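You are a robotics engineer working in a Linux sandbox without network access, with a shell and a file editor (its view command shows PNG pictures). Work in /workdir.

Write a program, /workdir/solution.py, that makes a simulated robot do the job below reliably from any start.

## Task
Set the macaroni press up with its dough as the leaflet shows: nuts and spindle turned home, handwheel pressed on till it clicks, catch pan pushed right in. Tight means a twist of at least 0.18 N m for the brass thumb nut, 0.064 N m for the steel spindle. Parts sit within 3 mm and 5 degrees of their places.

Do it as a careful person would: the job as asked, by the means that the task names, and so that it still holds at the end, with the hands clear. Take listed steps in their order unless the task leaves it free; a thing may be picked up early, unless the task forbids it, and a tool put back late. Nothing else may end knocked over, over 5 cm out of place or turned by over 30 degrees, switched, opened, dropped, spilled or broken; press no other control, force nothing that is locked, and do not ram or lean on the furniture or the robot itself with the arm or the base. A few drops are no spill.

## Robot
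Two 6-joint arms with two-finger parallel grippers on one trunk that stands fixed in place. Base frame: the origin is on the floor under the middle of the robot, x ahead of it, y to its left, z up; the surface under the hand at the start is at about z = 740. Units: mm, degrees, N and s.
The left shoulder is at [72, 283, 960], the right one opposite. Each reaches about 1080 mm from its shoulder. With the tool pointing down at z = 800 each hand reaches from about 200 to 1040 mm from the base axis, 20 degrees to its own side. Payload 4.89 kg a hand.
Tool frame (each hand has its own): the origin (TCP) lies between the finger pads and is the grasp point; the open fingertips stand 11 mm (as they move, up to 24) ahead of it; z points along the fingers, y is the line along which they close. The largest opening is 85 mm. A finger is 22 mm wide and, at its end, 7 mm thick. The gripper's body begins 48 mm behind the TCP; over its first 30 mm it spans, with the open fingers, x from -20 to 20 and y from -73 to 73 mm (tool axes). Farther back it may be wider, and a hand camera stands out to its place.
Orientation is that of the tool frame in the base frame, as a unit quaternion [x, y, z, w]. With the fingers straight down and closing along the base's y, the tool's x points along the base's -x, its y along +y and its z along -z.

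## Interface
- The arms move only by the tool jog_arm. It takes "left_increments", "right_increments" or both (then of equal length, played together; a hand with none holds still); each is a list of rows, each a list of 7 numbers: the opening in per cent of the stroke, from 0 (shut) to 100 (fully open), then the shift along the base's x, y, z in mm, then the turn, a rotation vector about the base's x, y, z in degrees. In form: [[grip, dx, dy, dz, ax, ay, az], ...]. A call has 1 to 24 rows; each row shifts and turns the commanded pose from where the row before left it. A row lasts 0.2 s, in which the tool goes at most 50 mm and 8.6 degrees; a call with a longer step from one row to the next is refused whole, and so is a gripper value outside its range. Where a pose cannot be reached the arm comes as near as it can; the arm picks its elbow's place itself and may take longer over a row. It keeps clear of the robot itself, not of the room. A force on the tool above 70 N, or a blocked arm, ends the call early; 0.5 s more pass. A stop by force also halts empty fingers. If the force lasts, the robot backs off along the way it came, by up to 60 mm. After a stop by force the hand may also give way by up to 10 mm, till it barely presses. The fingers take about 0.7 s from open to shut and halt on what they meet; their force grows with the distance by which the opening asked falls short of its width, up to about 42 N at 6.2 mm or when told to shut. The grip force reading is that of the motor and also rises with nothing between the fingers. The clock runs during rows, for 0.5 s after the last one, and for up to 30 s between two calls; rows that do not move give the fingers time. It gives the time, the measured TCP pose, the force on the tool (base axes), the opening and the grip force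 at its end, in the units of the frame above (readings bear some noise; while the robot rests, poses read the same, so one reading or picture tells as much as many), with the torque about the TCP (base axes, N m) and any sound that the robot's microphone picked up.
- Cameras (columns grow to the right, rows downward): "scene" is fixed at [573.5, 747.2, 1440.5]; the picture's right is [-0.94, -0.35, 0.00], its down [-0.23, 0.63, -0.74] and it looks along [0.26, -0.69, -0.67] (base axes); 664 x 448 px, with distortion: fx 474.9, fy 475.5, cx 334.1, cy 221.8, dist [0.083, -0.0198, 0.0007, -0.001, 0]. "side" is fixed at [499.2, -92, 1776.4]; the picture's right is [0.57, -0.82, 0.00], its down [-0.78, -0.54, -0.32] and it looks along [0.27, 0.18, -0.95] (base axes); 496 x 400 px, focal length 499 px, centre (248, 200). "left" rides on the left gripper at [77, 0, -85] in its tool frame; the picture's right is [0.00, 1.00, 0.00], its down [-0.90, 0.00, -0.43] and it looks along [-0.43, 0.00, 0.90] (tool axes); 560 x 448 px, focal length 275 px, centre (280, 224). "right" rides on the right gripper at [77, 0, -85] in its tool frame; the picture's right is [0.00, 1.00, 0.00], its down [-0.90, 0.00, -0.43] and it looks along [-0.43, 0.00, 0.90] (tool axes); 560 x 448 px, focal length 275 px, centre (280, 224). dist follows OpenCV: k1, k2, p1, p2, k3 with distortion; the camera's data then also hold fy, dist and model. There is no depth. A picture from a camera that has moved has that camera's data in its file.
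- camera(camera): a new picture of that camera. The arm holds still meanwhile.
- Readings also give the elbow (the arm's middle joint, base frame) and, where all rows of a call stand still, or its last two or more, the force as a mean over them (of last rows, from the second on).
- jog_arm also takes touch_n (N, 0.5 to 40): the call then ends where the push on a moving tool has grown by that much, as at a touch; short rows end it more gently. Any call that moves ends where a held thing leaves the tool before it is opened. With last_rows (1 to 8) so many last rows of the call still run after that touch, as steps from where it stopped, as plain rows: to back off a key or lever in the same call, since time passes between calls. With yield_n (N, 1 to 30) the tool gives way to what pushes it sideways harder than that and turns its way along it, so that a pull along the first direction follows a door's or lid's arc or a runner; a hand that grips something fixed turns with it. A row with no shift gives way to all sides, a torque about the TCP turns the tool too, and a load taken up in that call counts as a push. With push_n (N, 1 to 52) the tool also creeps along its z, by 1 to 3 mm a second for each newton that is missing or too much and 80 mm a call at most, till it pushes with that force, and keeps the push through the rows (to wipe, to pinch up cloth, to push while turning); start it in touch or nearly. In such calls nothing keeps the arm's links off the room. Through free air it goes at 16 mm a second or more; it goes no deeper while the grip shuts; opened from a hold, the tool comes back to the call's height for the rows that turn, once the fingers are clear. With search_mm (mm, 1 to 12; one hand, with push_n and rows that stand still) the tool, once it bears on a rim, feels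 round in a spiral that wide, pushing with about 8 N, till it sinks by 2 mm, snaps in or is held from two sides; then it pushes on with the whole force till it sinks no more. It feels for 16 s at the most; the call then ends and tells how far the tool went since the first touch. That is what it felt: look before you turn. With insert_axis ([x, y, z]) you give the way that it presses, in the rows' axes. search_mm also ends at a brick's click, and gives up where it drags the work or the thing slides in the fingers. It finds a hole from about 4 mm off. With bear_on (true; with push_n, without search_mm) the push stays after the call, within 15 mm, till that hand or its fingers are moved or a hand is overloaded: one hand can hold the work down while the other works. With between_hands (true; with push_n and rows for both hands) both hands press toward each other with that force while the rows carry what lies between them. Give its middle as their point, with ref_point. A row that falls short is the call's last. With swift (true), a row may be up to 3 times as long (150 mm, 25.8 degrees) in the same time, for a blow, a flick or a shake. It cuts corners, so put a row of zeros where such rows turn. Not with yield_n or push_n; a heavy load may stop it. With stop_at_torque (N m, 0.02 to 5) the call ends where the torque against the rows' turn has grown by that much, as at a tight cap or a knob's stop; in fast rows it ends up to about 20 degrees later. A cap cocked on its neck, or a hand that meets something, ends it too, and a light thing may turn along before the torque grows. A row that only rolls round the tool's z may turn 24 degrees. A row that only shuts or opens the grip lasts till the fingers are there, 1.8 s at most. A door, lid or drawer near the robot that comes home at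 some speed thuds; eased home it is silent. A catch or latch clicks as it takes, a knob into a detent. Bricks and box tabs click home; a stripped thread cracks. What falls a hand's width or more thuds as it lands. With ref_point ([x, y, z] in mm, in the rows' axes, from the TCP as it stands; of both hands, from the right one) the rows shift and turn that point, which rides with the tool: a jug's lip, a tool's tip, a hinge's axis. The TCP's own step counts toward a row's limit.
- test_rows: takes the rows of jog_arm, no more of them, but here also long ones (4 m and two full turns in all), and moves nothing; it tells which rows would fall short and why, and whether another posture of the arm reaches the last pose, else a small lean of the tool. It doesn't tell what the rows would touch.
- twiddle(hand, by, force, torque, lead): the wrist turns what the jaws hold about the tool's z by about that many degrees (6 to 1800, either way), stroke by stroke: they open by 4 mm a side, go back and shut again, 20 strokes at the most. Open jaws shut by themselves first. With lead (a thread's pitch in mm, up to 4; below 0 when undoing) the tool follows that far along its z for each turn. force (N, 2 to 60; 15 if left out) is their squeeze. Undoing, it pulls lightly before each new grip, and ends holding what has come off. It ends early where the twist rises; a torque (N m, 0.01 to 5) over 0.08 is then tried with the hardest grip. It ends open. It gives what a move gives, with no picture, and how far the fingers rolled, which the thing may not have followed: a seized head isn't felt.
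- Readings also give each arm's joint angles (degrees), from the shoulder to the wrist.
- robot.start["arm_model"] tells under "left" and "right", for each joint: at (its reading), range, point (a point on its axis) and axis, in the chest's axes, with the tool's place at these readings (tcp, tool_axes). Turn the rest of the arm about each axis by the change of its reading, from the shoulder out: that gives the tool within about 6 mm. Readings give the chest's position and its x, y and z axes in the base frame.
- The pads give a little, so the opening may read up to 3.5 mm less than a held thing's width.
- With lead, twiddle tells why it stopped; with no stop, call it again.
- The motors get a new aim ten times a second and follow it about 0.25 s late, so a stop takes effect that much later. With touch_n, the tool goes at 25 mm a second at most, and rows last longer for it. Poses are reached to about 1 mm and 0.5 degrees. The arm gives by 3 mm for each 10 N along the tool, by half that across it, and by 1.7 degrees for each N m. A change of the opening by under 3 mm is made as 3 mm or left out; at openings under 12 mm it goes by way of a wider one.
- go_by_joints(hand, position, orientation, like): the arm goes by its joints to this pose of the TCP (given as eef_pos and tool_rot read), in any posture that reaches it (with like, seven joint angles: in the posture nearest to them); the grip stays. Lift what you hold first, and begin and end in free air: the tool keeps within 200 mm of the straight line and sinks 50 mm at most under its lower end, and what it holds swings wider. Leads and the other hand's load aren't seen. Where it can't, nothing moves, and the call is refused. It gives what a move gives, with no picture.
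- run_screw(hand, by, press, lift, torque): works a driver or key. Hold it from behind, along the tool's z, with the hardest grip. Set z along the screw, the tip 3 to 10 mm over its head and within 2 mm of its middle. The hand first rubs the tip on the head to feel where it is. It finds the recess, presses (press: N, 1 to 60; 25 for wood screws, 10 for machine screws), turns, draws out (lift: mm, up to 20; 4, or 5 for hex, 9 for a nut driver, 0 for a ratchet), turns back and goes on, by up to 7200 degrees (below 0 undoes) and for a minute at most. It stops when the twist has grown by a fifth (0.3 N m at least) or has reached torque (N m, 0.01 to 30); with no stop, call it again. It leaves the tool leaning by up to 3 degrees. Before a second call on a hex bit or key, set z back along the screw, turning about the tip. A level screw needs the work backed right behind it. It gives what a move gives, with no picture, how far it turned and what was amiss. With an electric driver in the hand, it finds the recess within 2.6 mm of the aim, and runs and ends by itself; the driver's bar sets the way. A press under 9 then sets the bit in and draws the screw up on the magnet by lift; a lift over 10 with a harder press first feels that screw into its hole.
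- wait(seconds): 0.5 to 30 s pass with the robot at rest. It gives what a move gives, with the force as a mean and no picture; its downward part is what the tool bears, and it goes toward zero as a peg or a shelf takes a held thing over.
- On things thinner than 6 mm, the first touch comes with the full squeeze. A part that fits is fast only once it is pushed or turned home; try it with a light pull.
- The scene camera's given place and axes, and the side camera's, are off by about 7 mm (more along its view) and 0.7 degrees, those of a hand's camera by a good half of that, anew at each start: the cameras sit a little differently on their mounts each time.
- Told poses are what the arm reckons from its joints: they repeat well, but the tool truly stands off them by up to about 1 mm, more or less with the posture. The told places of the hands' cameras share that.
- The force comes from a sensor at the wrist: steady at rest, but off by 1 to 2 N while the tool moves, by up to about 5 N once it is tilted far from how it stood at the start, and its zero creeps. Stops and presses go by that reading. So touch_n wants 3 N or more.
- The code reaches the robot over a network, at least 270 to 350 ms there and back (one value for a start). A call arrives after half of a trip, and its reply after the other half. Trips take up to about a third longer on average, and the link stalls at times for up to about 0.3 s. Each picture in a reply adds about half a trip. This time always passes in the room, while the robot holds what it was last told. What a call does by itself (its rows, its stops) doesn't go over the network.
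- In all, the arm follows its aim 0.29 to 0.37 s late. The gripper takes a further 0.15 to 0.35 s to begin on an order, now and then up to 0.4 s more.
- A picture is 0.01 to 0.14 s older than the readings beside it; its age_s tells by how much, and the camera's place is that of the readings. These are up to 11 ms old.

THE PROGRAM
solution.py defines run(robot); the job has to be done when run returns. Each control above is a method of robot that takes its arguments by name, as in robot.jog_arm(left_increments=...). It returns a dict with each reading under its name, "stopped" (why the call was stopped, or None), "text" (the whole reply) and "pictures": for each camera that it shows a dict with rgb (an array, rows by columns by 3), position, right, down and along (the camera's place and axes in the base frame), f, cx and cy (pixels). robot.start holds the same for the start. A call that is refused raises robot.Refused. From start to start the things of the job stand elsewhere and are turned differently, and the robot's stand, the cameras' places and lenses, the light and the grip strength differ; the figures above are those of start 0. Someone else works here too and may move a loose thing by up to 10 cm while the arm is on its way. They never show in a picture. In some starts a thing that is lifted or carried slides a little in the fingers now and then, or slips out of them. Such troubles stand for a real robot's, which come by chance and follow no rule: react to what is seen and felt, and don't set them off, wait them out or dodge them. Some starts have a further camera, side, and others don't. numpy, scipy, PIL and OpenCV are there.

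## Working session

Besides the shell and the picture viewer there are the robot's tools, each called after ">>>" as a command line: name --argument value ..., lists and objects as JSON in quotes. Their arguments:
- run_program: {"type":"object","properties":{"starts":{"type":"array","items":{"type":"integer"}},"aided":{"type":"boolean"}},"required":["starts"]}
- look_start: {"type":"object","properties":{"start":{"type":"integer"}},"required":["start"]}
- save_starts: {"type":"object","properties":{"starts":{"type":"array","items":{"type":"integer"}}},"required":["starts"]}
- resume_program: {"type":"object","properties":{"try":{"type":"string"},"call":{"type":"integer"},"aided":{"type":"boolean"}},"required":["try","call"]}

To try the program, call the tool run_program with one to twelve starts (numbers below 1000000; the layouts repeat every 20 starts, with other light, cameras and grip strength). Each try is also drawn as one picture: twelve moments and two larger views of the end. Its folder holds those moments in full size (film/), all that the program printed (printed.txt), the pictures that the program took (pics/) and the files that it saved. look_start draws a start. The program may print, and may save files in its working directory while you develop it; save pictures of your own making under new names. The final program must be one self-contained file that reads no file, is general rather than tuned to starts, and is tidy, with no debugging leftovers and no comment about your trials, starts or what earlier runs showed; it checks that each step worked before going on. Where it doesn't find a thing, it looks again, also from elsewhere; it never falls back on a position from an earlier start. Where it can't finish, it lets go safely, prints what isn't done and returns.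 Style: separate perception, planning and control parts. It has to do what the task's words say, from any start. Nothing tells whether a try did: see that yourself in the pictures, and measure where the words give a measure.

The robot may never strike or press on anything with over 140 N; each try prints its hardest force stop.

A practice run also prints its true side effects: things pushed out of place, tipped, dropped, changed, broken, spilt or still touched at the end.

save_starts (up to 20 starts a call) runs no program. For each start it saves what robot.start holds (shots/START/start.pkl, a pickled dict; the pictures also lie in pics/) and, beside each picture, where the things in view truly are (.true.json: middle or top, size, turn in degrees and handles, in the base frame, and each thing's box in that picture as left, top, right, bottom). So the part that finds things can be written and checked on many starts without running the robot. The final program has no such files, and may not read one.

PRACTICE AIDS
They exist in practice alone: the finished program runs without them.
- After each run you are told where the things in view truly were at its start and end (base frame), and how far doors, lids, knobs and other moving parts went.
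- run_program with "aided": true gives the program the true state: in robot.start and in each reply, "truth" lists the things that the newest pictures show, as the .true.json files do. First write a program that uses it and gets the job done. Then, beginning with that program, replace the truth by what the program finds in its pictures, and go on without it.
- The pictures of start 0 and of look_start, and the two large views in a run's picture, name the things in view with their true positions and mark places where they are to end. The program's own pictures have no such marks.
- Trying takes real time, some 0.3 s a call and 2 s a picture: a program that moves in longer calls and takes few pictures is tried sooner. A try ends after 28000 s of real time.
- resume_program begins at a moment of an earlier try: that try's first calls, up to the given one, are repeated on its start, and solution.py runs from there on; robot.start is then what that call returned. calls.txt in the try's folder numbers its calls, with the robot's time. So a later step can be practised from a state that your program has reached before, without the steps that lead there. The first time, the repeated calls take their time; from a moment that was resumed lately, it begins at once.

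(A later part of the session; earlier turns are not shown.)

```bash
cd /workdir && ls && wc src/*.py && cat build.sh && cat src/a_geometry.py
```

```text
__pycache__
build.sh
cal.pkl
cal4_left.npy
cal4_right.npy
calib_off.py
collect.py
common.py
dev.py
ds.py
explore1.py
explore2.py
explore3.py
explore4.py
explore5.py
explore6.py
explore7.py
explore8.py
lay.py
lg.sh
lib0.py
pics
poses.pkl
poses2.pkl
rp.py
runs
shots
solution.py
src
src_v1
start0
t1.py
t10.py
t11.py
t12.py
t13.py
t2.py
t20.py
t21.py
t22.py
t23.py
t24.py
t25.py
t26.py
t27.py
t28.py
t3.py
t30.py
t31.py
t32.py
t4.py
t40.py
t5.py
t6.py
t7.py
t8.py
t9.py
tools.py
v
x_dough.py
x_step.py
z_debug.py
  390  2396 17618 src/a_geometry.py
  341  2074 16553 src/b_perception.py
  333  2195 16739 src/c_planning.py
  547  2665 24638 src/d_control.py
 1611  9330 75548 total
#!/bin/bash
cd /workdir; cat src/[a-z]_*.py > solution.py
[ "$1" = final ] || cat z_debug.py >> solution.py
[ -n "$2" ] && cat $2 >> solution.py
python -m py_compile solution.py && echo built $(wc -l < solution.py)
"""Sets up the macaroni press as its leaflet shows.

The file has four parts: geometry (shapes of the things and of the hand), perception (model edges
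fitted to the hand cameras' pictures), planning (choice of grasps that touch nothing else) and
control (arm moves and the steps of the job). Units: mm, degrees, N; poses are in the base frame.
"""
from copy import copy
from dataclasses import dataclass, field
from functools import cached_property
from itertools import product

import cv2
import numpy as np
from scipy.spatial.transform import Rotation

# ======================================================================================
# Geometry
# ======================================================================================

TABLE, BOARD = 740.0, 749.0
LEVELS = np.array([TABLE, BOARD, 753.4, 806.2, 922.0])  # where a part may lie: also on the apron, deck or bridge
UP = np.array([0.0, 0.0, 1.0])


def unit(v):
    v = np.asarray(v, float)
    return v / np.maximum(np.linalg.norm(v, axis=-1, keepdims=True), 1e-9)


def turn(vector):
    """Rotation matrix of a rotation vector in degrees."""
    return cv2.Rodrigues(np.radians(np.asarray(vector, float)))[0]


def turn_between(start, end):
    """Rotation vector, in degrees, that takes one orientation into another."""
    return Rotation.from_matrix(end @ start.T).as_rotvec(degrees=True)


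def wrap(angle, period=360.0):
    return (angle + period / 2) % period - period / 2


def pointing_down(yaw=0.0, lean=0.0):
    """Tool orientation. At yaw 0 the camera is on the robot's side; lean > 0 swings the body over it."""
    return turn(UP * yaw) @ turn([0, -lean, 0]) @ np.diag([-1.0, 1.0, -1.0])


@dataclass
class Pose:
    p: np.ndarray
    R: np.ndarray = field(default_factory=lambda: np.eye(3))

    def __post_init__(self):
        self.p = np.array(self.p, float)

    def __call__(self, points):
        return np.asarray(points, float) @ self.R.T + self.p

    def __matmul__(self, other):
        return Pose(self(other.p), self.R @ other.R)

    def inverse(self):
        return Pose(-self.R.T @ self.p, self.R.T)

    def shifted(self, by):
        return Pose(self.p + by, self.R)

    @property
    def axis(self):
        return self.R[:, 2]

    @property
    def yaw(self):
        return np.degrees(np.arctan2(self.R[1, 0], self.R[0, 0]))

    @property
    def tilt(self):
        return np.degrees(np.arccos(np.clip(self.R[2, 2], -1, 1)))


class Shape:
    """A body of boxes and round pieces along its z axis, with the edges that show in pictures."""

    def __init__(self, spacing=3.0):
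        self.spacing = spacing
        self.boxes, self.rounds, self.outlines = [], [], []
        self.points, self.tangents = np.zeros((0, 3)), np.zeros((0, 3))

    def _add(self, points, tangents):
        self.points = np.vstack([self.points, points])
        self.tangents = np.vstack([self.tangents, np.broadcast_to(tangents, points.shape)])
        return self

    def _stations(self, length):
        count = max(2, int(length / self.spacing))
        return ((np.arange(count) + 0.5) / count)[:, None]

    def line(self, start, end):
        start, end = np.array(start, float), np.array(end, float)
        return self._add(start + self._stations(np.linalg.norm(end - start)) * (end - start), unit(end - start))

    def polygon(self, corners, z):
        for start, end in zip(corners, np.roll(corners, -1, axis=0)):
            self.line([*start, z], [*end, z])
        return self

    def rectangle(self, x, y, z):
        return self.polygon([(x[0], y[0]), (x[1], y[0]), (x[1], y[1]), (x[0], y[1])], z)

    def circle(self, radius, z, at=(0, 0)):
        angle = 2 * np.pi * self._stations(max(2 * np.pi * radius, 12 * self.spacing))[:, 0]
        cos, sin, zero = np.cos(angle), np.sin(angle), 0 * angle
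        return self._add(np.c_[at[0] + radius * cos, at[1] + radius * sin, zero + z], np.c_[-sin, cos, zero])

    def box(self, x, y, z):
        self.boxes.append(np.array([x, y, z], float).T)
        return self

    def round(self, radius, z, at=(0, 0), top_radius=None, rims=(1,), outline=True):
        radii = (radius, radius if top_radius is None else top_radius)
        self.rounds.append((np.array(at, float), radii, z))
        if outline:
            self.outlines.append(self.rounds[-1])
        for end in rims:
            self.circle(radii[end], z[end], at)
        return self

    def core(self, radius, z):
        """A round piece that shows no edges: what stands out beyond rounded rims."""
        return self.round(radius, z, rims=(), outline=False)

    def lowest(self, R):
        """Height of the body's lowest point over its origin, in an orientation."""
        down = R[2]
        boxes = [np.minimum(low * down, high * down).sum() for low, high in self.boxes]
        rounds = [np.r_[at, h] @ down - r * np.hypot(*down[:2]) for at, radii, z in self.rounds for r, h in zip(radii, z)]
        return min(boxes + rounds)

    def distances(self, points):
        """Distances of points from each piece of the body, a row for a piece; below zero inside it."""
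        beyond = [np.abs(points - (low + high) / 2) - (high - low) / 2 for low, high in self.boxes]
        beyond += [np.c_[np.linalg.norm(points[:, :2] - at, axis=1) - max(radii),
                         np.abs(points[:, 2] - np.mean(z)) - (z[1] - z[0]) / 2] for at, radii, z in self.rounds]
        return np.array([np.linalg.norm(np.maximum(by, 0), axis=1) + np.minimum(by.max(1), 0) for by in beyond])

    def hides(self, points, eye, margin=-0.3):
        """Which points the body hides from the eye (all in the body's frame)."""
        ray = eye - points
        ray = np.where(np.abs(ray) < 1e-9, 1e-9, ray)
        hidden = np.zeros(len(points), bool)
        for low, high in self.boxes:
            a, b = (low - margin - points) / ray, (high + margin - points) / ray
            hidden |= np.maximum(np.minimum(a, b).max(1), 0) < np.minimum(np.maximum(a, b).min(1), 1)
        for at, radii, z in self.rounds:
            a, b = (z[0] - margin - points[:, 2]) / ray[:, 2], (z[1] + margin - points[:, 2]) / ray[:, 2]
            enter, leave = np.maximum(np.minimum(a, b), 0), np.minimum(np.maximum(a, b), 1)
            offset, flat = points[:, :2] - at, ray[:, :2]
            nearest = np.clip(-(offset * flat).sum(1) / (flat * flat).sum(1), enter, leave)
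            radius = np.interp(points[:, 2] + nearest * ray[:, 2], z, radii)
            hidden |= (enter < leave) & (np.linalg.norm(offset + nearest[:, None] * flat, axis=1) < radius + margin)
        return hidden

    def edges(self, eye):
        """Points and directions of the edges that show from the eye (in the body's frame)."""
        points, tangents = [self.points], [self.tangents]
        for at, radii, z in self.outlines:
            way = eye[:2] - at
            reach = radii[0] + (radii[1] - radii[0]) * (eye[2] - z[0]) / (z[1] - z[0])
            if np.linalg.norm(way) < abs(reach) + 1:
                continue
            for spread in np.arccos(reach / np.linalg.norm(way)) * np.array([-1, 1]):
                angle = np.arctan2(way[1], way[0]) + spread
                low, high = (np.r_[at + r * np.array([np.cos(angle), np.sin(angle)]), h] for r, h in zip(radii, z))
                points.append(low + self._stations(z[1] - z[0]) * (high - low))
                tangents.append(np.broadcast_to(unit(high - low), points[-1].shape))
        points, tangents = np.vstack(points), np.vstack(tangents)
        seen = ~self.hides(points, eye)
        return points[seen], tangents[seen]


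def finger_reach(width):
    """How far the fingertips stand ahead of the TCP at an opening."""
    return np.sqrt(57.09 ** 2 - (width / 2 - 5) ** 2) - 32.54


def finger_hulls(width):
    """Corner sets, in the tool frame, of convex pieces that cover the fingers and their linkage."""
    tip, y = finger_reach(width), width / 2
    pieces = [(11.5, [(y, tip), (y + 8, tip), (y + 15, tip - 38), (y, tip - 38)]),
              (14.5, [(y - 2, tip - 37), (y + 15, tip - 37), (y + 21, tip - 56), (y - 2, tip - 50)]),
              (20.0, [(y - 2, tip - 38), (y + 12, tip - 44), (19, -90), (6, -80)]),
              (14.0, [(y + 8, tip - 44), (y + 21, tip - 52), (0.13 * width + 62, -72), (0.13 * width + 62, -95),
                      (30, -100)])]
    return [np.array([(x * half, side * across, z) for x in (-1, 1) for across, z in corners])
            for half, corners in pieces for side in (-1, 1)]


def hand_spheres(width):
    """Rows of x, y, z and radius, in the tool frame, of balls that cover the hand."""
    tip, y, knuckle = finger_reach(width), width / 2, 0.13 * width + 48
    finger = [(x, y + 4, tip - back, 4.2) for x in (-7, 0, 7) for back in (4, 12)]
    for x in (-1, 1):
        finger += [(5 * x, y + 6, tip - 22, 6), (4 * x, y + 7.5, tip - 33, 8), (2 * x, y + 9, tip - 47, 13),
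                   (6 * x, (y + 7 + knuckle) / 2, -58, 14), (6 * x, knuckle, -72, 14), (6 * x, knuckle, -88, 14)]
    finger += [(0, 20, -68, 20), (0, 18, -100, 36)]
    body = [(0, 0, -115, 40), (0, 0, -140, 42), (0, 0, -170, 48), (80, 0, -100, 22), (55, 0, -112, 18), (-43, 0, -102, 20)]
    return np.vstack([finger, np.multiply(finger, [1, -1, 1, 1]), body])


def pad_edges():
    """Edges of the fully open finger pads, in the tool frame."""
    shape = Shape(2.5)
    for y in (-1, 1):
        shape.line((11, y * 44.3, -25), (11, y * 44.3, 5)).line((11, y * 49.5, -25), (11, y * 49.5, -3))
        shape.line((11, y * 44.8, -27), (11, y * 49, -27)).line((-6, y * 42.8, 10.4), (6, y * 42.8, 10.4))
        shape.line((-10.85, y * 42.8, -25), (-10.85, y * 42.8, 5))
    return shape


POST = 64.0


def stand_shape():
    """Origin on the table under the press's axis, x along the posts, the apron toward -y."""
    shape = Shape(4)
    for x, y, z in (((-94.4, 94.4), (-99.4, 59.5), (0, 13.4)), ((-82, 82), (-40.1, 40.1), (56, 66.2))):
        shape.box(x, y, z).rectangle(x, y, z[1])
    shape.circle(39.8, 70).circle(27.4, 70).circle(20.4, 66.3)
    for side in (-1, 1):
        shape.box(sorted((side * 50, side * 76)), (-36, 36), (14, 56))
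        shape.round(7.8, (66, 168), at=(side * POST, 0)).round(3.95, (168, 194.6), at=(side * POST, 0))
    return shape


def bridge_shape():
    x, y = (-79.9, 79.9), (-14.8, 14.8)
    shape = Shape(3).box(x, y, (0, 14)).rectangle(x, y, 14.2).rectangle(x, y, 0.5).circle(6.2, 14)
    return shape.circle(4.2, 14, (POST, 0)).circle(4.2, 14, (-POST, 0))


def spindle_shape():
    corners = [turn(UP * angle)[:2, 1] * 12 for angle in range(0, 360, 60)]
    shape = Shape(1.5).core(10.5, (61.3, 75.8)).polygon(corners, 75.8).polygon(corners, 61.3)
    for corner in corners:
        shape.line([*corner, 61.3], [*corner, 75.8])
    return shape.round(5, (75.8, 86.7)).round(5, (0, 61.3), rims=())


def pan_shape():
    """Origin under the middle of the tray, the handle toward -y."""
    shape = Shape(2.5).box((-33, 33), (-33, 33), (0, 2.5)).box((-7.8, 7.8), (-69.8, -34.7), (7.8, 17.8))
    for wall in ((-34.6, -32.5), (32.5, 34.6)):
        shape.box(wall, (-34.6, 34.6), (0, 18.6)).box((-34.6, 34.6), wall, (0, 18.6))
    for side in turned(360, 90):
        for y, z in ((34.7, 18.6), (32.4, 18.7), (28.8, 2.6)):
            shape.line(side @ [5 - y, y, z], side @ [y - 5, y, z])
    for z in (7.8, 17.8):
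        shape.line([-7.8, -37, z], [-7.8, -68, z]).line([7.8, -37, z], [7.8, -68, z])
        shape.line([-6, -69.8, z], [6, -69.8, z])
    return shape


def leaflet_shape():
    """The leaning sheet, with the origin on its lower edge below the red panel and z off its face."""
    return Shape(5).box((-364, 56), (0, 328), (-60, 0)).rectangle((-40.5, 40.5), (15, 81), 0).line(
        (-150, 0, 0), (56, 0, 0))


def ring(radius, z, count=8):
    return np.array([turn(UP * 360 * i / count) @ [radius, 0, z] for i in range(count)])


def lattice(xs, ys, zs):
    return np.stack(np.meshgrid(xs, ys, zs, indexing="ij"), -1).reshape(-1, 3).astype(float)


def turned(period, step, base=np.eye(3)):
    return [turn(UP * yaw) @ base for yaw in np.arange(0, period, step)]


def tipped(*angles):
    """Orientations of a round part that leans by these angles, to any side."""
    return [R for angle in angles for R in turned(360, 45 if angle < 30 else 20, turn([0, angle, 0]))]


@dataclass(frozen=True)
class Grip:
    """A place where a part can be taken."""
    middle: tuple  # of the faces that the pads bear on
    width: float
    depth: float  # by which the fingertips pass the middle
    spins: range = range(0, 360, 15)  # the yaws of the tool that fit it

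    @property
    def level(self):
        """Height of an upright tool's TCP over the part's origin."""
        return self.middle[2] - self.depth + finger_reach(self.width)


@dataclass(eq=False)
class Part:
    name: str
    shape: Shape
    patches: list  # (colour, points that show it), the most telling first
    rests: list  # the orientations in which it is looked for first
    fallen: list = ()  # and those in which it may lie after a fall
    height: float = 0
    grip: Grip = None  # for putting it in
    other_grips: list = ()  # for standing it upright first
    reversible: bool = False


UPRIGHT = [np.eye(3)]
UPSIDE_DOWN = turn([180, 0, 0])
PADS = pad_edges()
HOLDER = Shape().round(17, (0, 30))
STAND = Part("stand", stand_shape(),
             [("red", lattice([-85, -30, 30, 85], [-90, -60, 52], [13])), ("red", lattice([-45, 45], [-30, 30], [66]))],
             turned(360, 6))
LEAFLET = Part("leaflet", leaflet_shape(),
               [("red", lattice([-33, -15, 15, 33], [22, 35, 74], [0])), ("plain", lattice([-48, 48], [8, 48, 72], [0]))],
               turned(360, 8, turn([55, 0, 0])))
DIE = Part("die", Shape(2).round(26.2, (0.2, 15.1), rims=(0, 1)).core(24, (0, 16)), [("brass", ring(21, 8))],
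           UPRIGHT + tipped(20), tipped(45, 70, 90), 16,
           Grip((0, 0, 8), 53, 2), [Grip((0, 0, 8), 53, 7), Grip((0, 0, -1.5), 53, 11)])
BARREL = Part("barrel", Shape(2).round(29.7, (1, 75.3), rims=(0, 1)).circle(26.8, 75.3), [("shade", ring(17, 75))],
              UPRIGHT + tipped(10), tipped(90), 75, Grip((0, 0, 60), 60, 10), [Grip((0, 0, 37), 60, 10)], reversible=True)
DOUGH = Part("dough", Shape(2).round(23.1, (2, 27.5), top_radius=24, rims=(0,))
             .round(24, (27.5, 52.6), top_radius=23.1).core(17, (0, 55)),
             [("dough", np.r_[ring(16, 9, 5), ring(16, 46, 5)])], UPRIGHT + tipped(15) + turned(180, 15, turn([90, 0, 0])),
             [], 55, Grip((0, 0, 48), 47, 6), [Grip((0, 0, 27.5), 48, 8)], reversible=True)
PLUNGER = Part("plunger", Shape(2).round(25.9, (2, 17), rims=(0, 1)).round(11.7, (17, 28.4)).core(21, (0, 17)),
               [("white", np.r_[ring(20, 14), ring(6, 26, 3)])],
               UPRIGHT + tipped(20), tipped(45, 90, 120, 142) + [UPSIDE_DOWN], 29,
               Grip((0, 0, 23), 24, 4.5), [Grip((0, 0, 9.5), 52, 7)])
BRIDGE = Part("bridge", bridge_shape(), [("red", lattice([-74, -45, -20, 20, 45, 74], [-7, 7], [11]))],
              turned(180, 5), [], 14, Grip((0, 0, 7), 30, 4, range(0, 360, 180)))
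NUT = Part("nut", Shape(1.5).round(13.6, (6, 16), rims=(0, 1)).round(8, (0, 6), rims=(0,)).circle(3.8, 16).circle(3.8, 0),
           [("brass", ring(9.5, 11))], UPRIGHT + tipped(25, 50), tipped(90, 155) + [UPSIDE_DOWN], 16,
           Grip((0, 0, 11), 28, 7), [Grip((0, 0, -1.5), 28, 11)])
SPINDLE = Part("spindle", spindle_shape(), [("steel", np.r_[ring(7, 72, 6), [[0, 0, 84]]])],
               turned(60, 15), turned(360, 8, turn([0, 84, 0]) @ turn(UP * 30)), 87,
               Grip((0, 0, 68), 21, 9, range(30, 360, 60)), [Grip((0, 0, 68), 23, 7, range(0, 360, 60))])
HANDWHEEL = Part("handwheel", Shape(2).round(27.6, (17.5, 23.6), rims=(0, 1)).core(22, (20, 26))
                 .round(12, (0, 17.5), rims=(0,)).circle(5, 0),
                 [("black", np.r_[ring(21, 21), ring(8, 21, 3)])],
                 UPRIGHT + tipped(25, 45), tipped(90, 135, 158) + [UPSIDE_DOWN], 26,
                 Grip((0, 0, 20.5), 56, 9.5), [Grip((0, 0, 2), 24, 8)])
PAN = Part("pan", pan_shape(),
           [("black", lattice([-3, 3], [-44, -53, -62], [13])), ("steel", lattice([-18, 0, 18], [-18, 0, 18], [8]))],
           turned(360, 8), turned(360, 8, UPSIDE_DOWN), 20,
           Grip((0, -55, 13), 16, 6, range(90, 360, 180)), [Grip((0, -55, 1), 16, 11, range(90, 360, 180))])


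@dataclass(frozen=True)
class Thread:
    pitch: float
    torque: float  # N m, to which it is tightened
    snug: float  # N m, from which it is turned in small steps
    step: float  # degrees


@dataclass(eq=False)
class Seat:
    """A part's place in the stand's frame, with two heights over it."""
    part: Part
    pose: Pose
    mouth: float = 0  # where the part would meet a rim if it were out of line
    rest: float = 0  # to where it is lowered
    thread: Thread = None

    @property
    def hover(self):
        """How far over its rest the part is lined up."""
        return self.mouth - self.rest + 10


NUT_THREAD, SPINDLE_THREAD = Thread(1.25, 0.26, 0.12, 3), Thread(4, 0.095, 0.07, 2)
SEATS = [  # in the leaflet's order
    Seat(DIE, Pose([0, 0, 66]), 4),
    Seat(BARREL, Pose([0, 0, 70]), 12),
    Seat(DOUGH, Pose([0, 0, 82]), 63, 23),
    Seat(PLUNGER, Pose([0, 0, 137]), 8),
    Seat(BRIDGE, Pose([0, 0, 168]), 27),
    Seat(NUT, Pose([POST, 0, 182]), 13, 7, NUT_THREAD),
    Seat(NUT, Pose([-POST, 0, 182]), 13, 7, NUT_THREAD),
    Seat(SPINDLE, Pose([0, 0, 166.5]), 15.5, 13.5, SPINDLE_THREAD),
    Seat(HANDWHEEL, Pose([0, 0, 242]), 11, 2)]
PAN_HOME = Seat(PAN, Pose([0, 0, 14]))
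```

```bash
cd /workdir && cat src/d_control.py | head -420
```

```text
# ======================================================================================
# Control
# ======================================================================================

OPEN = 85.0
ATTEMPTS = 5


class Setback(Exception):
    """A step went wrong; another attempt may put it right."""


def steps_through(poses):
    return [np.r_[b.p - a.p, turn_between(a.R, b.R)] for a, b in zip(poses, poses[1:])]


def eased_steps(start, end, pace, roll=0.0):
    """Rows of a straight move that begins and ends at half its pace (mm a row)."""
    angle = abs(roll) + np.linalg.norm(turn_between(start.R, end.R @ turn(-UP * roll)))
    length = max(np.linalg.norm(end.p - start.p) / pace, angle / 8.3)
    if length < 0.003:
        return []
    count = int(np.ceil(length))
    shares = np.r_[0, (np.arange(count) + 0.5) / count, 1] if length > 0.3 else [0, 1]
    return steps_through([between(start, end, roll, share) for share in shares])


def pause(rows):
    return [np.zeros(6)] * rows


class Arm:
    """The moves and readings of one arm."""

    def __init__(self, robot, side, scene):
        self.robot, self.side, self.scene = robot, side, scene
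        self.outward = 1 if side == "left" else -1
        self.chain, self.camera = Chain(robot.start, side), Camera()
        self.opening, self.grasp, self.sounds = OPEN, None, ""
        self.offset = told_tool_pose(robot.start["pictures"][side]).p - robot.start[side + "_eef_pos"]
        self._take(robot.start)

    def _take(self, reply):
        self.reply = reply
        self.pose = Pose(self.read("eef_pos") + self.offset, Rotation.from_quat(self.read("tool_rot")).as_matrix())
        self.sounds += str(reply.get("heard") or "")

    def read(self, name):
        return np.array(self.reply[f"{self.side}_{name}"], float)

    @property
    def roll(self):
        return self.chain.sense * self.read("joint angles")[6]

    def look(self):
        picture = self.robot.camera(camera=self.side)["pictures"][self.side]
        return View(picture, self.camera, self.read("gripper_width"))

    def jog(self, steps, **options):
        """Runs rows of shift and turn; tells why they were stopped, if they were."""
        for first in range(0, len(steps), 24):
            rows = [[100 * self.opening / OPEN, *map(float, step)] for step in steps[first:first + 24]]
            self._take(self.robot.jog_arm(**{self.side + "_increments": rows}, **options))
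            if self.reply["stopped"]:
                return self.reply["stopped"]
        return None

    def move(self, steps):
        stopped = self.jog(steps)
        if stopped:
            raise Setback(stopped)

    def set_fingers(self, opening):
        self.opening = float(np.clip(opening, 0, OPEN))
        self.move(pause(1))

    def glide(self, pose, pace=20):
        self.move(eased_steps(self.pose, pose, pace) + pause(2))

    def travel(self, pose):
        """Goes up, across and down to a pose."""
        posture = self.chain.posture(pose)
        if posture is None:
            raise Setback("a pose is out of reach")
        roll = posture[0] - self.roll
        hand = self.grasp.load if self.grasp else hand_spheres(max(self.opening, self.read("gripper_width")))
        rise, fall = plan_route(self.scene, self.chain, self.pose, pose, roll, hand)
        pace = 30 if self.grasp else 45
        self.move(eased_steps(self.pose, rise, pace) + eased_steps(rise, fall, pace, roll)
                  + eased_steps(fall, pose, 22) + pause(2))

    def creep(self, pose, pace=2.0, touch=5.0):
        """Goes toward a pose until something is touched; gives the way that is left."""
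        start = self.pose
        angle = np.linalg.norm(turn_between(start.R, pose.R))
        count = int(max(np.linalg.norm(pose.p - start.p) / pace, angle / 2)) + 1
        if not self.jog(steps_through([between(start, pose, 0, i / count) for i in range(count + 1)]), touch_n=touch):
            self.jog(pause(2))
        return (pose.p - self.pose.p) @ unit(pose.p - start.p)

    def holds(self, grip):
        return abs(self.read("gripper_width") - grip.width) < (9 if self.opening else 4.5) \
            and self.read("finger_force") > 1.5

    def park(self):
        self.opening = OPEN
        self.travel(Pose([430, self.outward * 420, 1040], pointing_down()))


class Screwing:
    """Turns a held nut or spindle home, stroke by stroke."""

    FIRST, LAST, UTMOST = -165.0, 135.0, 166.0  # the wrist's roll: a stroke's ends, and its limit in tightening

    def __init__(self, arm, seat):
        self.arm, self.thread, self.grip = arm, seat.thread, arm.grasp.grip
        self.home = arm.scene.stand(seat.pose.p)
        self.height = (arm.pose @ arm.grasp.hold.inverse()).p[2] - self.home[2]
        self.zero = 0.0

    @property
    def twist(self):
        return self.arm.read("moment")[2] - self.zero

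    def _rows(self, angle, size, pitch):
        count = int(np.ceil(abs(angle) / size))
        return [np.r_[-UP * pitch * angle / count / 360, self.arm.pose.axis * angle / count]] * count if count else []

    def _turn(self, rows, **options):
        before = self.arm.roll
        stopped = self.arm.jog(rows, **options)
        self.height -= (self.arm.roll - before) / 360 * self.thread.pitch
        if not self.arm.holds(self.grip):
            raise Setback("it left the fingers while it was turned")
        return stopped

    def catch(self):
        """The first stroke, about the thread's own axis and under a light push."""
        arm = self.arm
        axis = (arm.pose @ arm.grasp.hold.inverse()).p
        poses = [Pose(axis, turn(-UP * angle)) @ arm.pose.shifted(-axis) for angle in np.arange(0, self.LAST - arm.roll, 8)]
        self._turn(steps_through(poses) + pause(1), push_n=5, stop_at_torque=2 * self.thread.torque)

    def regrip(self):
        arm, grip = self.arm, self.grip
        level = self.home[2] + max(self.height, 0) + grip.level
        pose = Pose([*self.home[:2], level], pointing_down(arm.pose.yaw + 180))
        back = (arm.roll - self.FIRST + 4) // grip.spins.step * grip.spins.step
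        arm.set_fingers(grip.width + 14)
        arm.grasp = None
        arm.move(steps_through([arm.pose, pose]) + self._rows(-back, 23, 0) + pause(2))
        self.zero = arm.read("moment")[2]
        arm.set_fingers(0)

    def stroke(self):
        """Turns on, briskly while home is still far; tells whether the twist has risen."""
        pitch, angle = self.thread.pitch, self.LAST - self.arm.roll
        brisk = np.clip((self.height - 1.2) / pitch * 360, 0, angle)
        return self._turn(self._rows(brisk, 20, pitch) + self._rows(angle - brisk, 6, pitch), stop_at_torque=self.thread.snug)

    def tighten(self):
        """Turns on in small steps until the twist that stays at rest is high enough."""
        for _ in range(16):
            if self.arm.roll > self.UTMOST:
                break
            self._turn(self._rows(self.thread.step, self.thread.step, self.thread.pitch) + pause(2))
            if self.twist >= self.thread.torque:
                return True
        return False

    def run(self):
        self.catch()
        for _ in range(int(self.height / self.thread.pitch * 1.2) + 6):
            self.regrip()
            if self.stroke() and self.tighten():
                if self.height > 3:
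                    raise Setback("it is jammed short of home")
                return
        raise Setback("it does not get tight")


class Job:
    def __init__(self, robot):
        self.robot, self.scene = robot, Scene()
        self.left, self.right = self.arms = [Arm(robot, side, self.scene) for side in ("left", "right")]
        self.busy = None

    def use(self, arm):
        if self.busy not in (None, arm):
            self.busy.park()
        self.busy = arm
        return arm

    def view_from(self, arm, position, yaw=0.0, lean=0.0):
        arm.opening = OPEN
        arm.travel(plan_look(self.scene, arm.chain, position, pointing_down(yaw, lean)))
        return arm.look()

    # ---- finding things

    def stand_in(self, view):
        found = search([view], STAND, lattice(np.arange(400, 950, 6), np.arange(-350, 350, 6), [TABLE]))
        return found[0].pose if found and found[0].score > 0.4 else None

    def find_stand(self, arm):
        for x, y in ((700, 0), (600, 120), (780, -120), (520, -120), (800, 150)):
            self.scene.stand = self.stand_in(self.view_from(arm, [x, y * arm.outward, 1045])) or self.scene.stand
            if self.scene.stand:
                return
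        raise Setback("the stand is not to be seen")

    def calibrate(self, arm):
        views = []
        for yaw, lean, ahead, z in ((-60, 0, 30, 1000), (0, -12, 70, 1030), (60, 0, 30, 1000)):
            position = self.scene.stand.p * [1, 1, 0] + turn(UP * yaw * arm.outward) @ [ahead, 0, z]
            views.append(self.view_from(arm, position, yaw * arm.outward, lean))
        arm.camera.mount = NOMINAL_MOUNT
        self.scene.stand, support = calibrate(arm.camera, views, self.scene.stand)
        if support < 0.5:
            self.scene.stand = None
            raise Setback("the stand does not look as it should")

    def follow_stand(self, arm, view):
        """Brings the stand's pose up to date."""
        covers = self.scene.press()[1:]
        if arm.grasp:
            covers.append((arm.grasp.part.shape, view.tool @ arm.grasp.hold.inverse()))
        slack = six([2, 2, 0.4], [0.02, 0.02, 1])
        pose, support = fit([view], STAND.shape, self.scene.stand, slack, (5, 3, 2, 1.5, 1.5), covers)
        if support < 0.35:
            self.scene.stand = self.stand_in(view) or self.scene.stand
            raise Setback("the stand is not where it was")
        self.scene.stand = pose

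    def survey(self, arm, parts, wide=False):
        """Looks over an arm's side of the table for parts."""
        scene = self.scene
        x, y = scene.stand.p[:2]
        spots = [(-50, 330), (110, 300), (30, 170)] + [(-110, 60), (-130, 250), (150, 90), (40, 450)] * wide
        views = [self.view_from(arm, [min(x + ahead, 850), y + aside * arm.outward, 1045]) for ahead, aside in spots]
        scene.views = [view for view in scene.views if view.camera is not arm.camera] + views
        if not scene.leaflet:
            found = search(views, LEAFLET, lattice(np.arange(x + 90, 1100, 5), np.arange(-300, 400, 5), [TABLE]))
            scene.leaflet = found[0].pose if found and found[0].score > SEEN else None
        cells = scene.cells(np.arange(330, 980, 3), y + arm.outward * np.arange(-60 * wide, 560, 3))
        for part in parts:
            scene.loose = [seen for seen in scene.loose if seen.part is not part]
            missing = sum(seat.part is part for seat in SEATS if seat not in scene.seated) or 1
            for seen in search(views, part, cells, part.rests + part.fallen * wide, 12)[:missing]:
                if seen.score > SEEN and all(seen.score > other.score or np.linalg.norm(other.middle - seen.middle) > 22
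                                             for other in scene.loose):
                    scene.note(seen)

    def known(self, part):
        return max((seen for seen in self.scene.loose if seen.part is part), key=lambda seen: seen.score, default=None)

    def fitter(self, seat):
        """The arm that puts a part in: that of the part's side, unless only the other reaches the seat."""
        seen = self.known(seat.part)
        arms = sorted(self.arms, key=lambda arm: arm.outward * (self.scene.stand.p[1] - seen.middle[1]))
        hover = self.scene.stand(seat.pose.p) + UP * (seat.rest + seat.hover + seat.part.grip.level + 6)
        return next((arm for arm in arms if arm.chain.reaches(hover)), arms[0])

    def fetcher(self, seen, fitter):
        """The fitter if it reaches a part well, else the arm whose shoulder is nearer."""
        if fitter.chain.reaches(np.r_[seen.middle[:2], 900]):
            return fitter
        return min(self.arms, key=lambda arm: np.linalg.norm(arm.chain.points[0] - seen.middle))

    def locate(self, part):
        """A sighting of a part; where there is none, each side of the table is looked over again."""
        for arm in sorted(self.arms, key=lambda arm: arm is not self.busy):
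            if not self.known(part):
                self.survey(self.use(arm), [part], wide=True)
        if not self.known(part):
            raise Setback("it is not to be seen")
        return self.known(part)

    def look_closely(self, arm, seen):
        """Two views from near by, and the sighting that they bear out."""
        scene, part = self.scene, seen.part
        for _ in range(3):
            x, y = seen.pose([0, -20 * (part is PAN), part.height / 2])[:2]
            z = 865 + max(part.height, 55) / 2
            views = [self.view_from(arm, [x, y, z], yaw) for yaw in sorted((-40, 40), key=lambda a: abs(a + arm.roll))]
            scene.forget(seen)
            for reach in (40 + 30 * (part is PAN), 150):
                found = recognise(views, part, scene.cells(*(middle + np.arange(-reach, reach, 2.5) for middle in (x, y))))
                if found:
                    break
            else:
                break
            near, seen = seen.middle, found
            scene.note(seen)
            if np.linalg.norm(seen.middle - near) < 30:
                return views, seen
        raise Setback("it is not where it was")

    # ---- taking and putting down

    def fetch(self, seat):
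        """Gets a part into the hand that is to put it in, by way of the table if need be; gives that arm."""
        for _ in range(4):
            seen = self.locate(seat.part)
            fitter = self.fitter(seat)
            arm = self.use(self.fetcher(seen, fitter))
            if self.take(arm, seen) and arm is fitter:
                return arm
            self.put_down(arm, fitter)
        raise Setback("it cannot be stood upright")

    def take(self, arm, seen):
        """Picks a part up; tells whether it is held fit for putting in."""
        scene, part = self.scene, seen.part
        views, seen = self.look_closely(arm, seen)
        if part is SPINDLE and seen.pose.tilt < 10:
            scene.holder = Pose(seen.pose.p)
        by_handle = part is PAN and seen.pose.tilt < 45
        cost, grasp = (plan_pan_grasp if by_handle else plan_grasp)(scene, arm.chain, seen)
        if cost > 12:
            raise Setback("there is no room to take it")
        arm.opening = grasp.opening
        arm.travel(grasp.tool.shifted(-grasp.tool.axis * STANDOFF))
        views.append(arm.look())
        if refine(views[-1:], part, seen.pose, six(1.5, 2), (4, 3, 2, 1.5)).score < 0.3:
            raise Setback("it was moved")
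        grasp.tool = grasp.tool.shifted(refine(views, part, seen.pose, six([1, 1, 0.3], 0.1), (3, 2, 1.5)).middle - seen.middle)
        if arm.creep(grasp.tool, 4) > 3.5:
            raise Setback("the fingers met something")
        grasp.hold = grasp.hold @ Pose(grasp.tool.inverse()(arm.pose.p) * [1, 0, 1])
        self.grip(arm, grasp)
        scene.forget(seen)
        arm.glide(arm.pose.shifted(UP * (45 if part is SPINDLE else 25)), 10)
        if not arm.holds(grasp.grip):
            raise Setback("it slipped out")
        return by_handle or not grasp.lean

    def grip(self, arm, grasp):
        """Shuts the fingers: fully on a rigid part, only by a few newtons on the dough."""
        for opening in (40, 37) if grasp.part is DOUGH else (0,):
            arm.set_fingers(opening)
            if arm.read("finger_force") > 2.4:
                break
        if not arm.holds(grasp.grip):
            raise Setback("the fingers missed it")
        arm.grasp = grasp

    def check_hold(self, arm, view):
        grasp = arm.grasp
        expected = grasp.hold.inverse()
        squeeze = (arm.read("gripper_width") + 2.2) / 48 if grasp.part is DOUGH else 1
        pose, support = held_pose(view, grasp.part, expected, expected(grasp.grip.middle), squeeze)
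        if not arm.holds(grasp.grip):
            raise Setback("it slipped out")
        if support > 0.4:
            grasp.hold = pose.inverse()

    def let_go(self, arm, width, rise=45):
        arm.set_fingers(width + 14)
        arm.grasp = None
        arm.glide(arm.pose.shifted(-arm.pose.axis * rise), 12)

    def put_down(self, arm, next_arm):
        """Sets the held part down on a free spot, as nearly upright as it can."""
        grasp, part = arm.grasp, arm.grasp.part
        cost, spot = plan_put_down(self.scene, arm.chain, grasp, next_arm.chain)
        if spot is None:
            raise Setback("there is no room to put it down")
        above = UP * (45 if part is SPINDLE else 30)
        arm.travel(spot.shifted(above) @ grasp.hold)
        self.check_hold(arm, arm.look())
        arm.glide(spot.shifted(above * 0.8) @ grasp.hold, 10)
        arm.creep(spot.shifted(-UP * (1 if part is DOUGH else 3)) @ grasp.hold, touch=3)
        self.let_go(arm, grasp.grip.width + 6 if spot.tilt < 1 else OPEN)
        self.scene.note(Sighting(part, spot, 1.0))

    def recover(self):
        """After a setback: puts down what is still held, or else opens the fingers, and rises."""
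        arm = self.busy
        arm.jog(pause(2))
        if arm.grasp and arm.holds(arm.grasp.grip):
            arm.creep(arm.pose.shifted(UP * min(40, HIGHEST - arm.pose.p[2])), 4, 12)
            self.put_down(arm, arm)
            return
        if arm.grasp:
            self.scene.note(Sighting(arm.grasp.part, Pose([*arm.pose.p[:2], BOARD]), 1.0))
        arm.grasp = None
        if arm.pose.p[2] < HIGHEST - 30:
            arm.set_fingers(max(arm.opening, arm.read("gripper_width") + 12))
            arm.creep(arm.pose.shifted(-arm.pose.axis * 30), 4, 12)

    # ---- putting the press together

    def bring(self, arm, seat):
        """Carries the held part to just over its seat and lines it up; gives where it is to be lowered to."""
        scene, grasp = self.scene, arm.grasp
        place = plan_seating(scene, arm.chain, grasp, seat)[1]
        if place is None:
            raise Setback("its place is out of reach")
        for height in sorted({max(seat.hover, OVER_POSTS - place.p[2]), seat.hover}, reverse=True):
            over = arm.chain.within_reach(scene.stand @ place.shifted(UP * height) @ grasp.hold)
            if np.linalg.norm((arm.pose.p - over.p)[:2]) < 60 and np.linalg.norm(turn_between(arm.pose.R, over.R)) < 20:
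                arm.glide(over, 15)
            else:
                arm.travel(over)
            view = arm.look()
            self.check_hold(arm, view)
            self.follow_stand(arm, view)
        arm.glide(scene.stand @ place.shifted(UP * (seat.hover - 2)) @ grasp.hold, 10)
        return scene.stand @ place @ grasp.hold

    def lower(self, arm, seat, tool):
        """Lowers the held part until it bears, feeling round if it stands on a rim; tells whether it went in."""
        beyond = 3 if seat.thread else 1
        allowed = max(2.2, (seat.mouth - seat.rest) / 3)
        if arm.creep(tool.shifted(-UP * beyond), touch=3 if seat.part is DOUGH else 5) - beyond > allowed \
                and seat.part is not DOUGH:
            arm.jog(pause(3), push_n=10, search_mm=4, insert_axis=[0, 0, -1])
```

```bash
cd /workdir && cat src/d_control.py | tail -n +421; cat src/z_debug.py
```

```text
        if not arm.holds(arm.grasp.grip):
            raise Setback("it slipped out")
        return arm.pose.p[2] - tool.p[2] < allowed

    def click_on(self, arm):
        for force in (18, 27, 36):
            if "snap" not in arm.sounds:
                arm.jog(pause(6), push_n=force)
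        if "snap" not in arm.sounds:
            raise Setback("it does not click")

    def view_of_seat(self, arm, seat):
        position = self.scene.stand(seat.pose.p) + UP * (seat.part.height + 45)
        view = self.view_from(arm, position, wrap(arm.pose.yaw + 180))
        self.follow_stand(arm, view)
        return view

    def is_seated(self, arm, seat):
        view, pose = self.view_of_seat(arm, seat), self.scene.stand @ seat.pose
        return seat_check(view, seat.part, pose, self.scene.press())

    def put_in(self, seat):
        part = seat.part
        arm = self.fetch(seat)
        width, arm.sounds = arm.grasp.grip.width, ""
        if not any(self.lower(arm, seat, self.bring(arm, seat)) for _ in range(3)):
            raise Setback("it does not go in")
        if seat.thread:
            Screwing(arm, seat).run()
        if part is HANDWHEEL:
            self.click_on(arm)
        self.let_go(arm, width, 25)
        if not self.is_seated(arm, seat):
            raise Setback("it does not sit in its place")
        self.scene.seated.append(seat)

    def lay_pan(self):
        """Leads the pan's nose under the deck and sets it down between the rails."""
        scene, arm = self.scene, self.fetch(PAN_HOME)
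        grasp = arm.grasp
        entry = plan_pan_entry(scene, arm.chain, grasp)[1]
        arm.travel(scene.stand @ entry.shifted(UP * 110) @ grasp.hold)
        view = arm.look()
        self.check_hold(arm, view)
        self.follow_stand(arm, view)
        arm.glide(scene.stand @ entry.shifted(UP * 70) @ grasp.hold, 10)
        for pose in (entry, PAN_LAID.shifted(UP * PAN_LIFT)):
            if arm.creep(scene.stand @ pose @ grasp.hold, 3) > 4:
                raise Setback("it meets the press")
        arm.creep(scene.stand @ PAN_LAID.shifted(-UP * 2) @ grasp.hold, 1.5, 4)
        arm.set_fingers(grasp.opening)
        arm.grasp = None
        arm.glide(arm.pose.shifted(UP * 40), 10)
        self.pan_on_stand(arm)

    def pan_on_stand(self, arm):
        """The pan's pose in the stand's frame."""
        scene = self.scene
        out = -scene.stand.R[:, 1]
        yaw = np.degrees(np.arctan2(-out[1], -out[0]))
        views = [self.view_from(arm, scene.stand.p + out * 60 + UP * 260, wrap(yaw + side)) for side in (-30, 30)]
        self.follow_stand(arm, views[-1])
        found = [refine(views, PAN, scene.stand @ PAN_HOME.pose.shifted([0, -way, 0]), six([2, 4, 1], [1, 1, 3]),
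                        covers=scene.press()) for way in range(0, 80, 6)]
        best = max(found, key=lambda seen: seen.score)
        if best.score < 0.3:
            raise Setback("it is not on the stand")
        return scene.stand.inverse() @ best.pose

    def push_pan(self):
        scene = self.scene
        way = 10 - self.pan_on_stand(self.busy).p[1]
        plans = [(*plan_pan_push(scene, arm.chain, way), arm) for arm in self.arms]
        cost, home, arm = min(plans, key=lambda plan: plan[0] + 0.1 * (plan[2] is not self.busy))
        if cost > 12:
            raise Setback("there is no room to push it")
        inward = scene.stand.R[:, 1]
        self.use(arm).set_fingers(0)
        arm.travel(home.shifted(UP * 35 - inward * way))
        if arm.creep(home.shifted(-inward * way), 3) > 3:
            raise Setback("the fingers met something")
        if arm.creep(home.shifted(inward * 5), 2, 6) > 7.5:
            arm.creep(home.shifted(inward * 5), 1, 12)
        arm.glide(arm.pose.shifted(-inward * 15), 8)
        arm.glide(arm.pose.shifted(UP * 50), 12)
        if np.linalg.norm(self.pan_on_stand(arm).p - PAN_HOME.pose.p) > 2.5:
            raise Setback("it is not right in")

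    # ---- the whole job

    def get_to_know(self, arm, parts):
        self.use(arm)
        if not self.scene.stand:
            self.find_stand(arm)
        self.calibrate(arm)
        self.survey(arm, parts)

    def attempt(self, name, step, *arguments):
        for _ in range(ATTEMPTS):
            try:
                step(*arguments)
                print(f"{name}: done")
                return
            except (Setback, self.robot.Refused) as trouble:
                print(f"{name}: {trouble}")
                try:
                    self.recover()
                except (Setback, self.robot.Refused) as trouble:
                    print(f"{name}: {trouble}")
        raise Setback(f"{name} failed")

    def run(self):
        self.busy = self.left
        self.attempt("right side", self.get_to_know, self.right, [BRIDGE, NUT, SPINDLE, HANDWHEEL])
        self.attempt("left side", self.get_to_know, self.left, [DIE, BARREL, DOUGH, PLUNGER, PAN])
        pan = self.known(PAN)
        pan_turn = plan_pan_turn(self.scene, self.fitter(PAN_HOME).chain, pan) if pan else len(SEATS)
        for count, seat in enumerate(SEATS, 1):
            self.attempt(seat.part.name, self.put_in, seat)
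            if count == pan_turn:
                self.attempt("pan laid", self.lay_pan)
        self.attempt("pan pushed in", self.push_pan)
        self.busy.park()


def run(robot):
    Job(robot).run()
```

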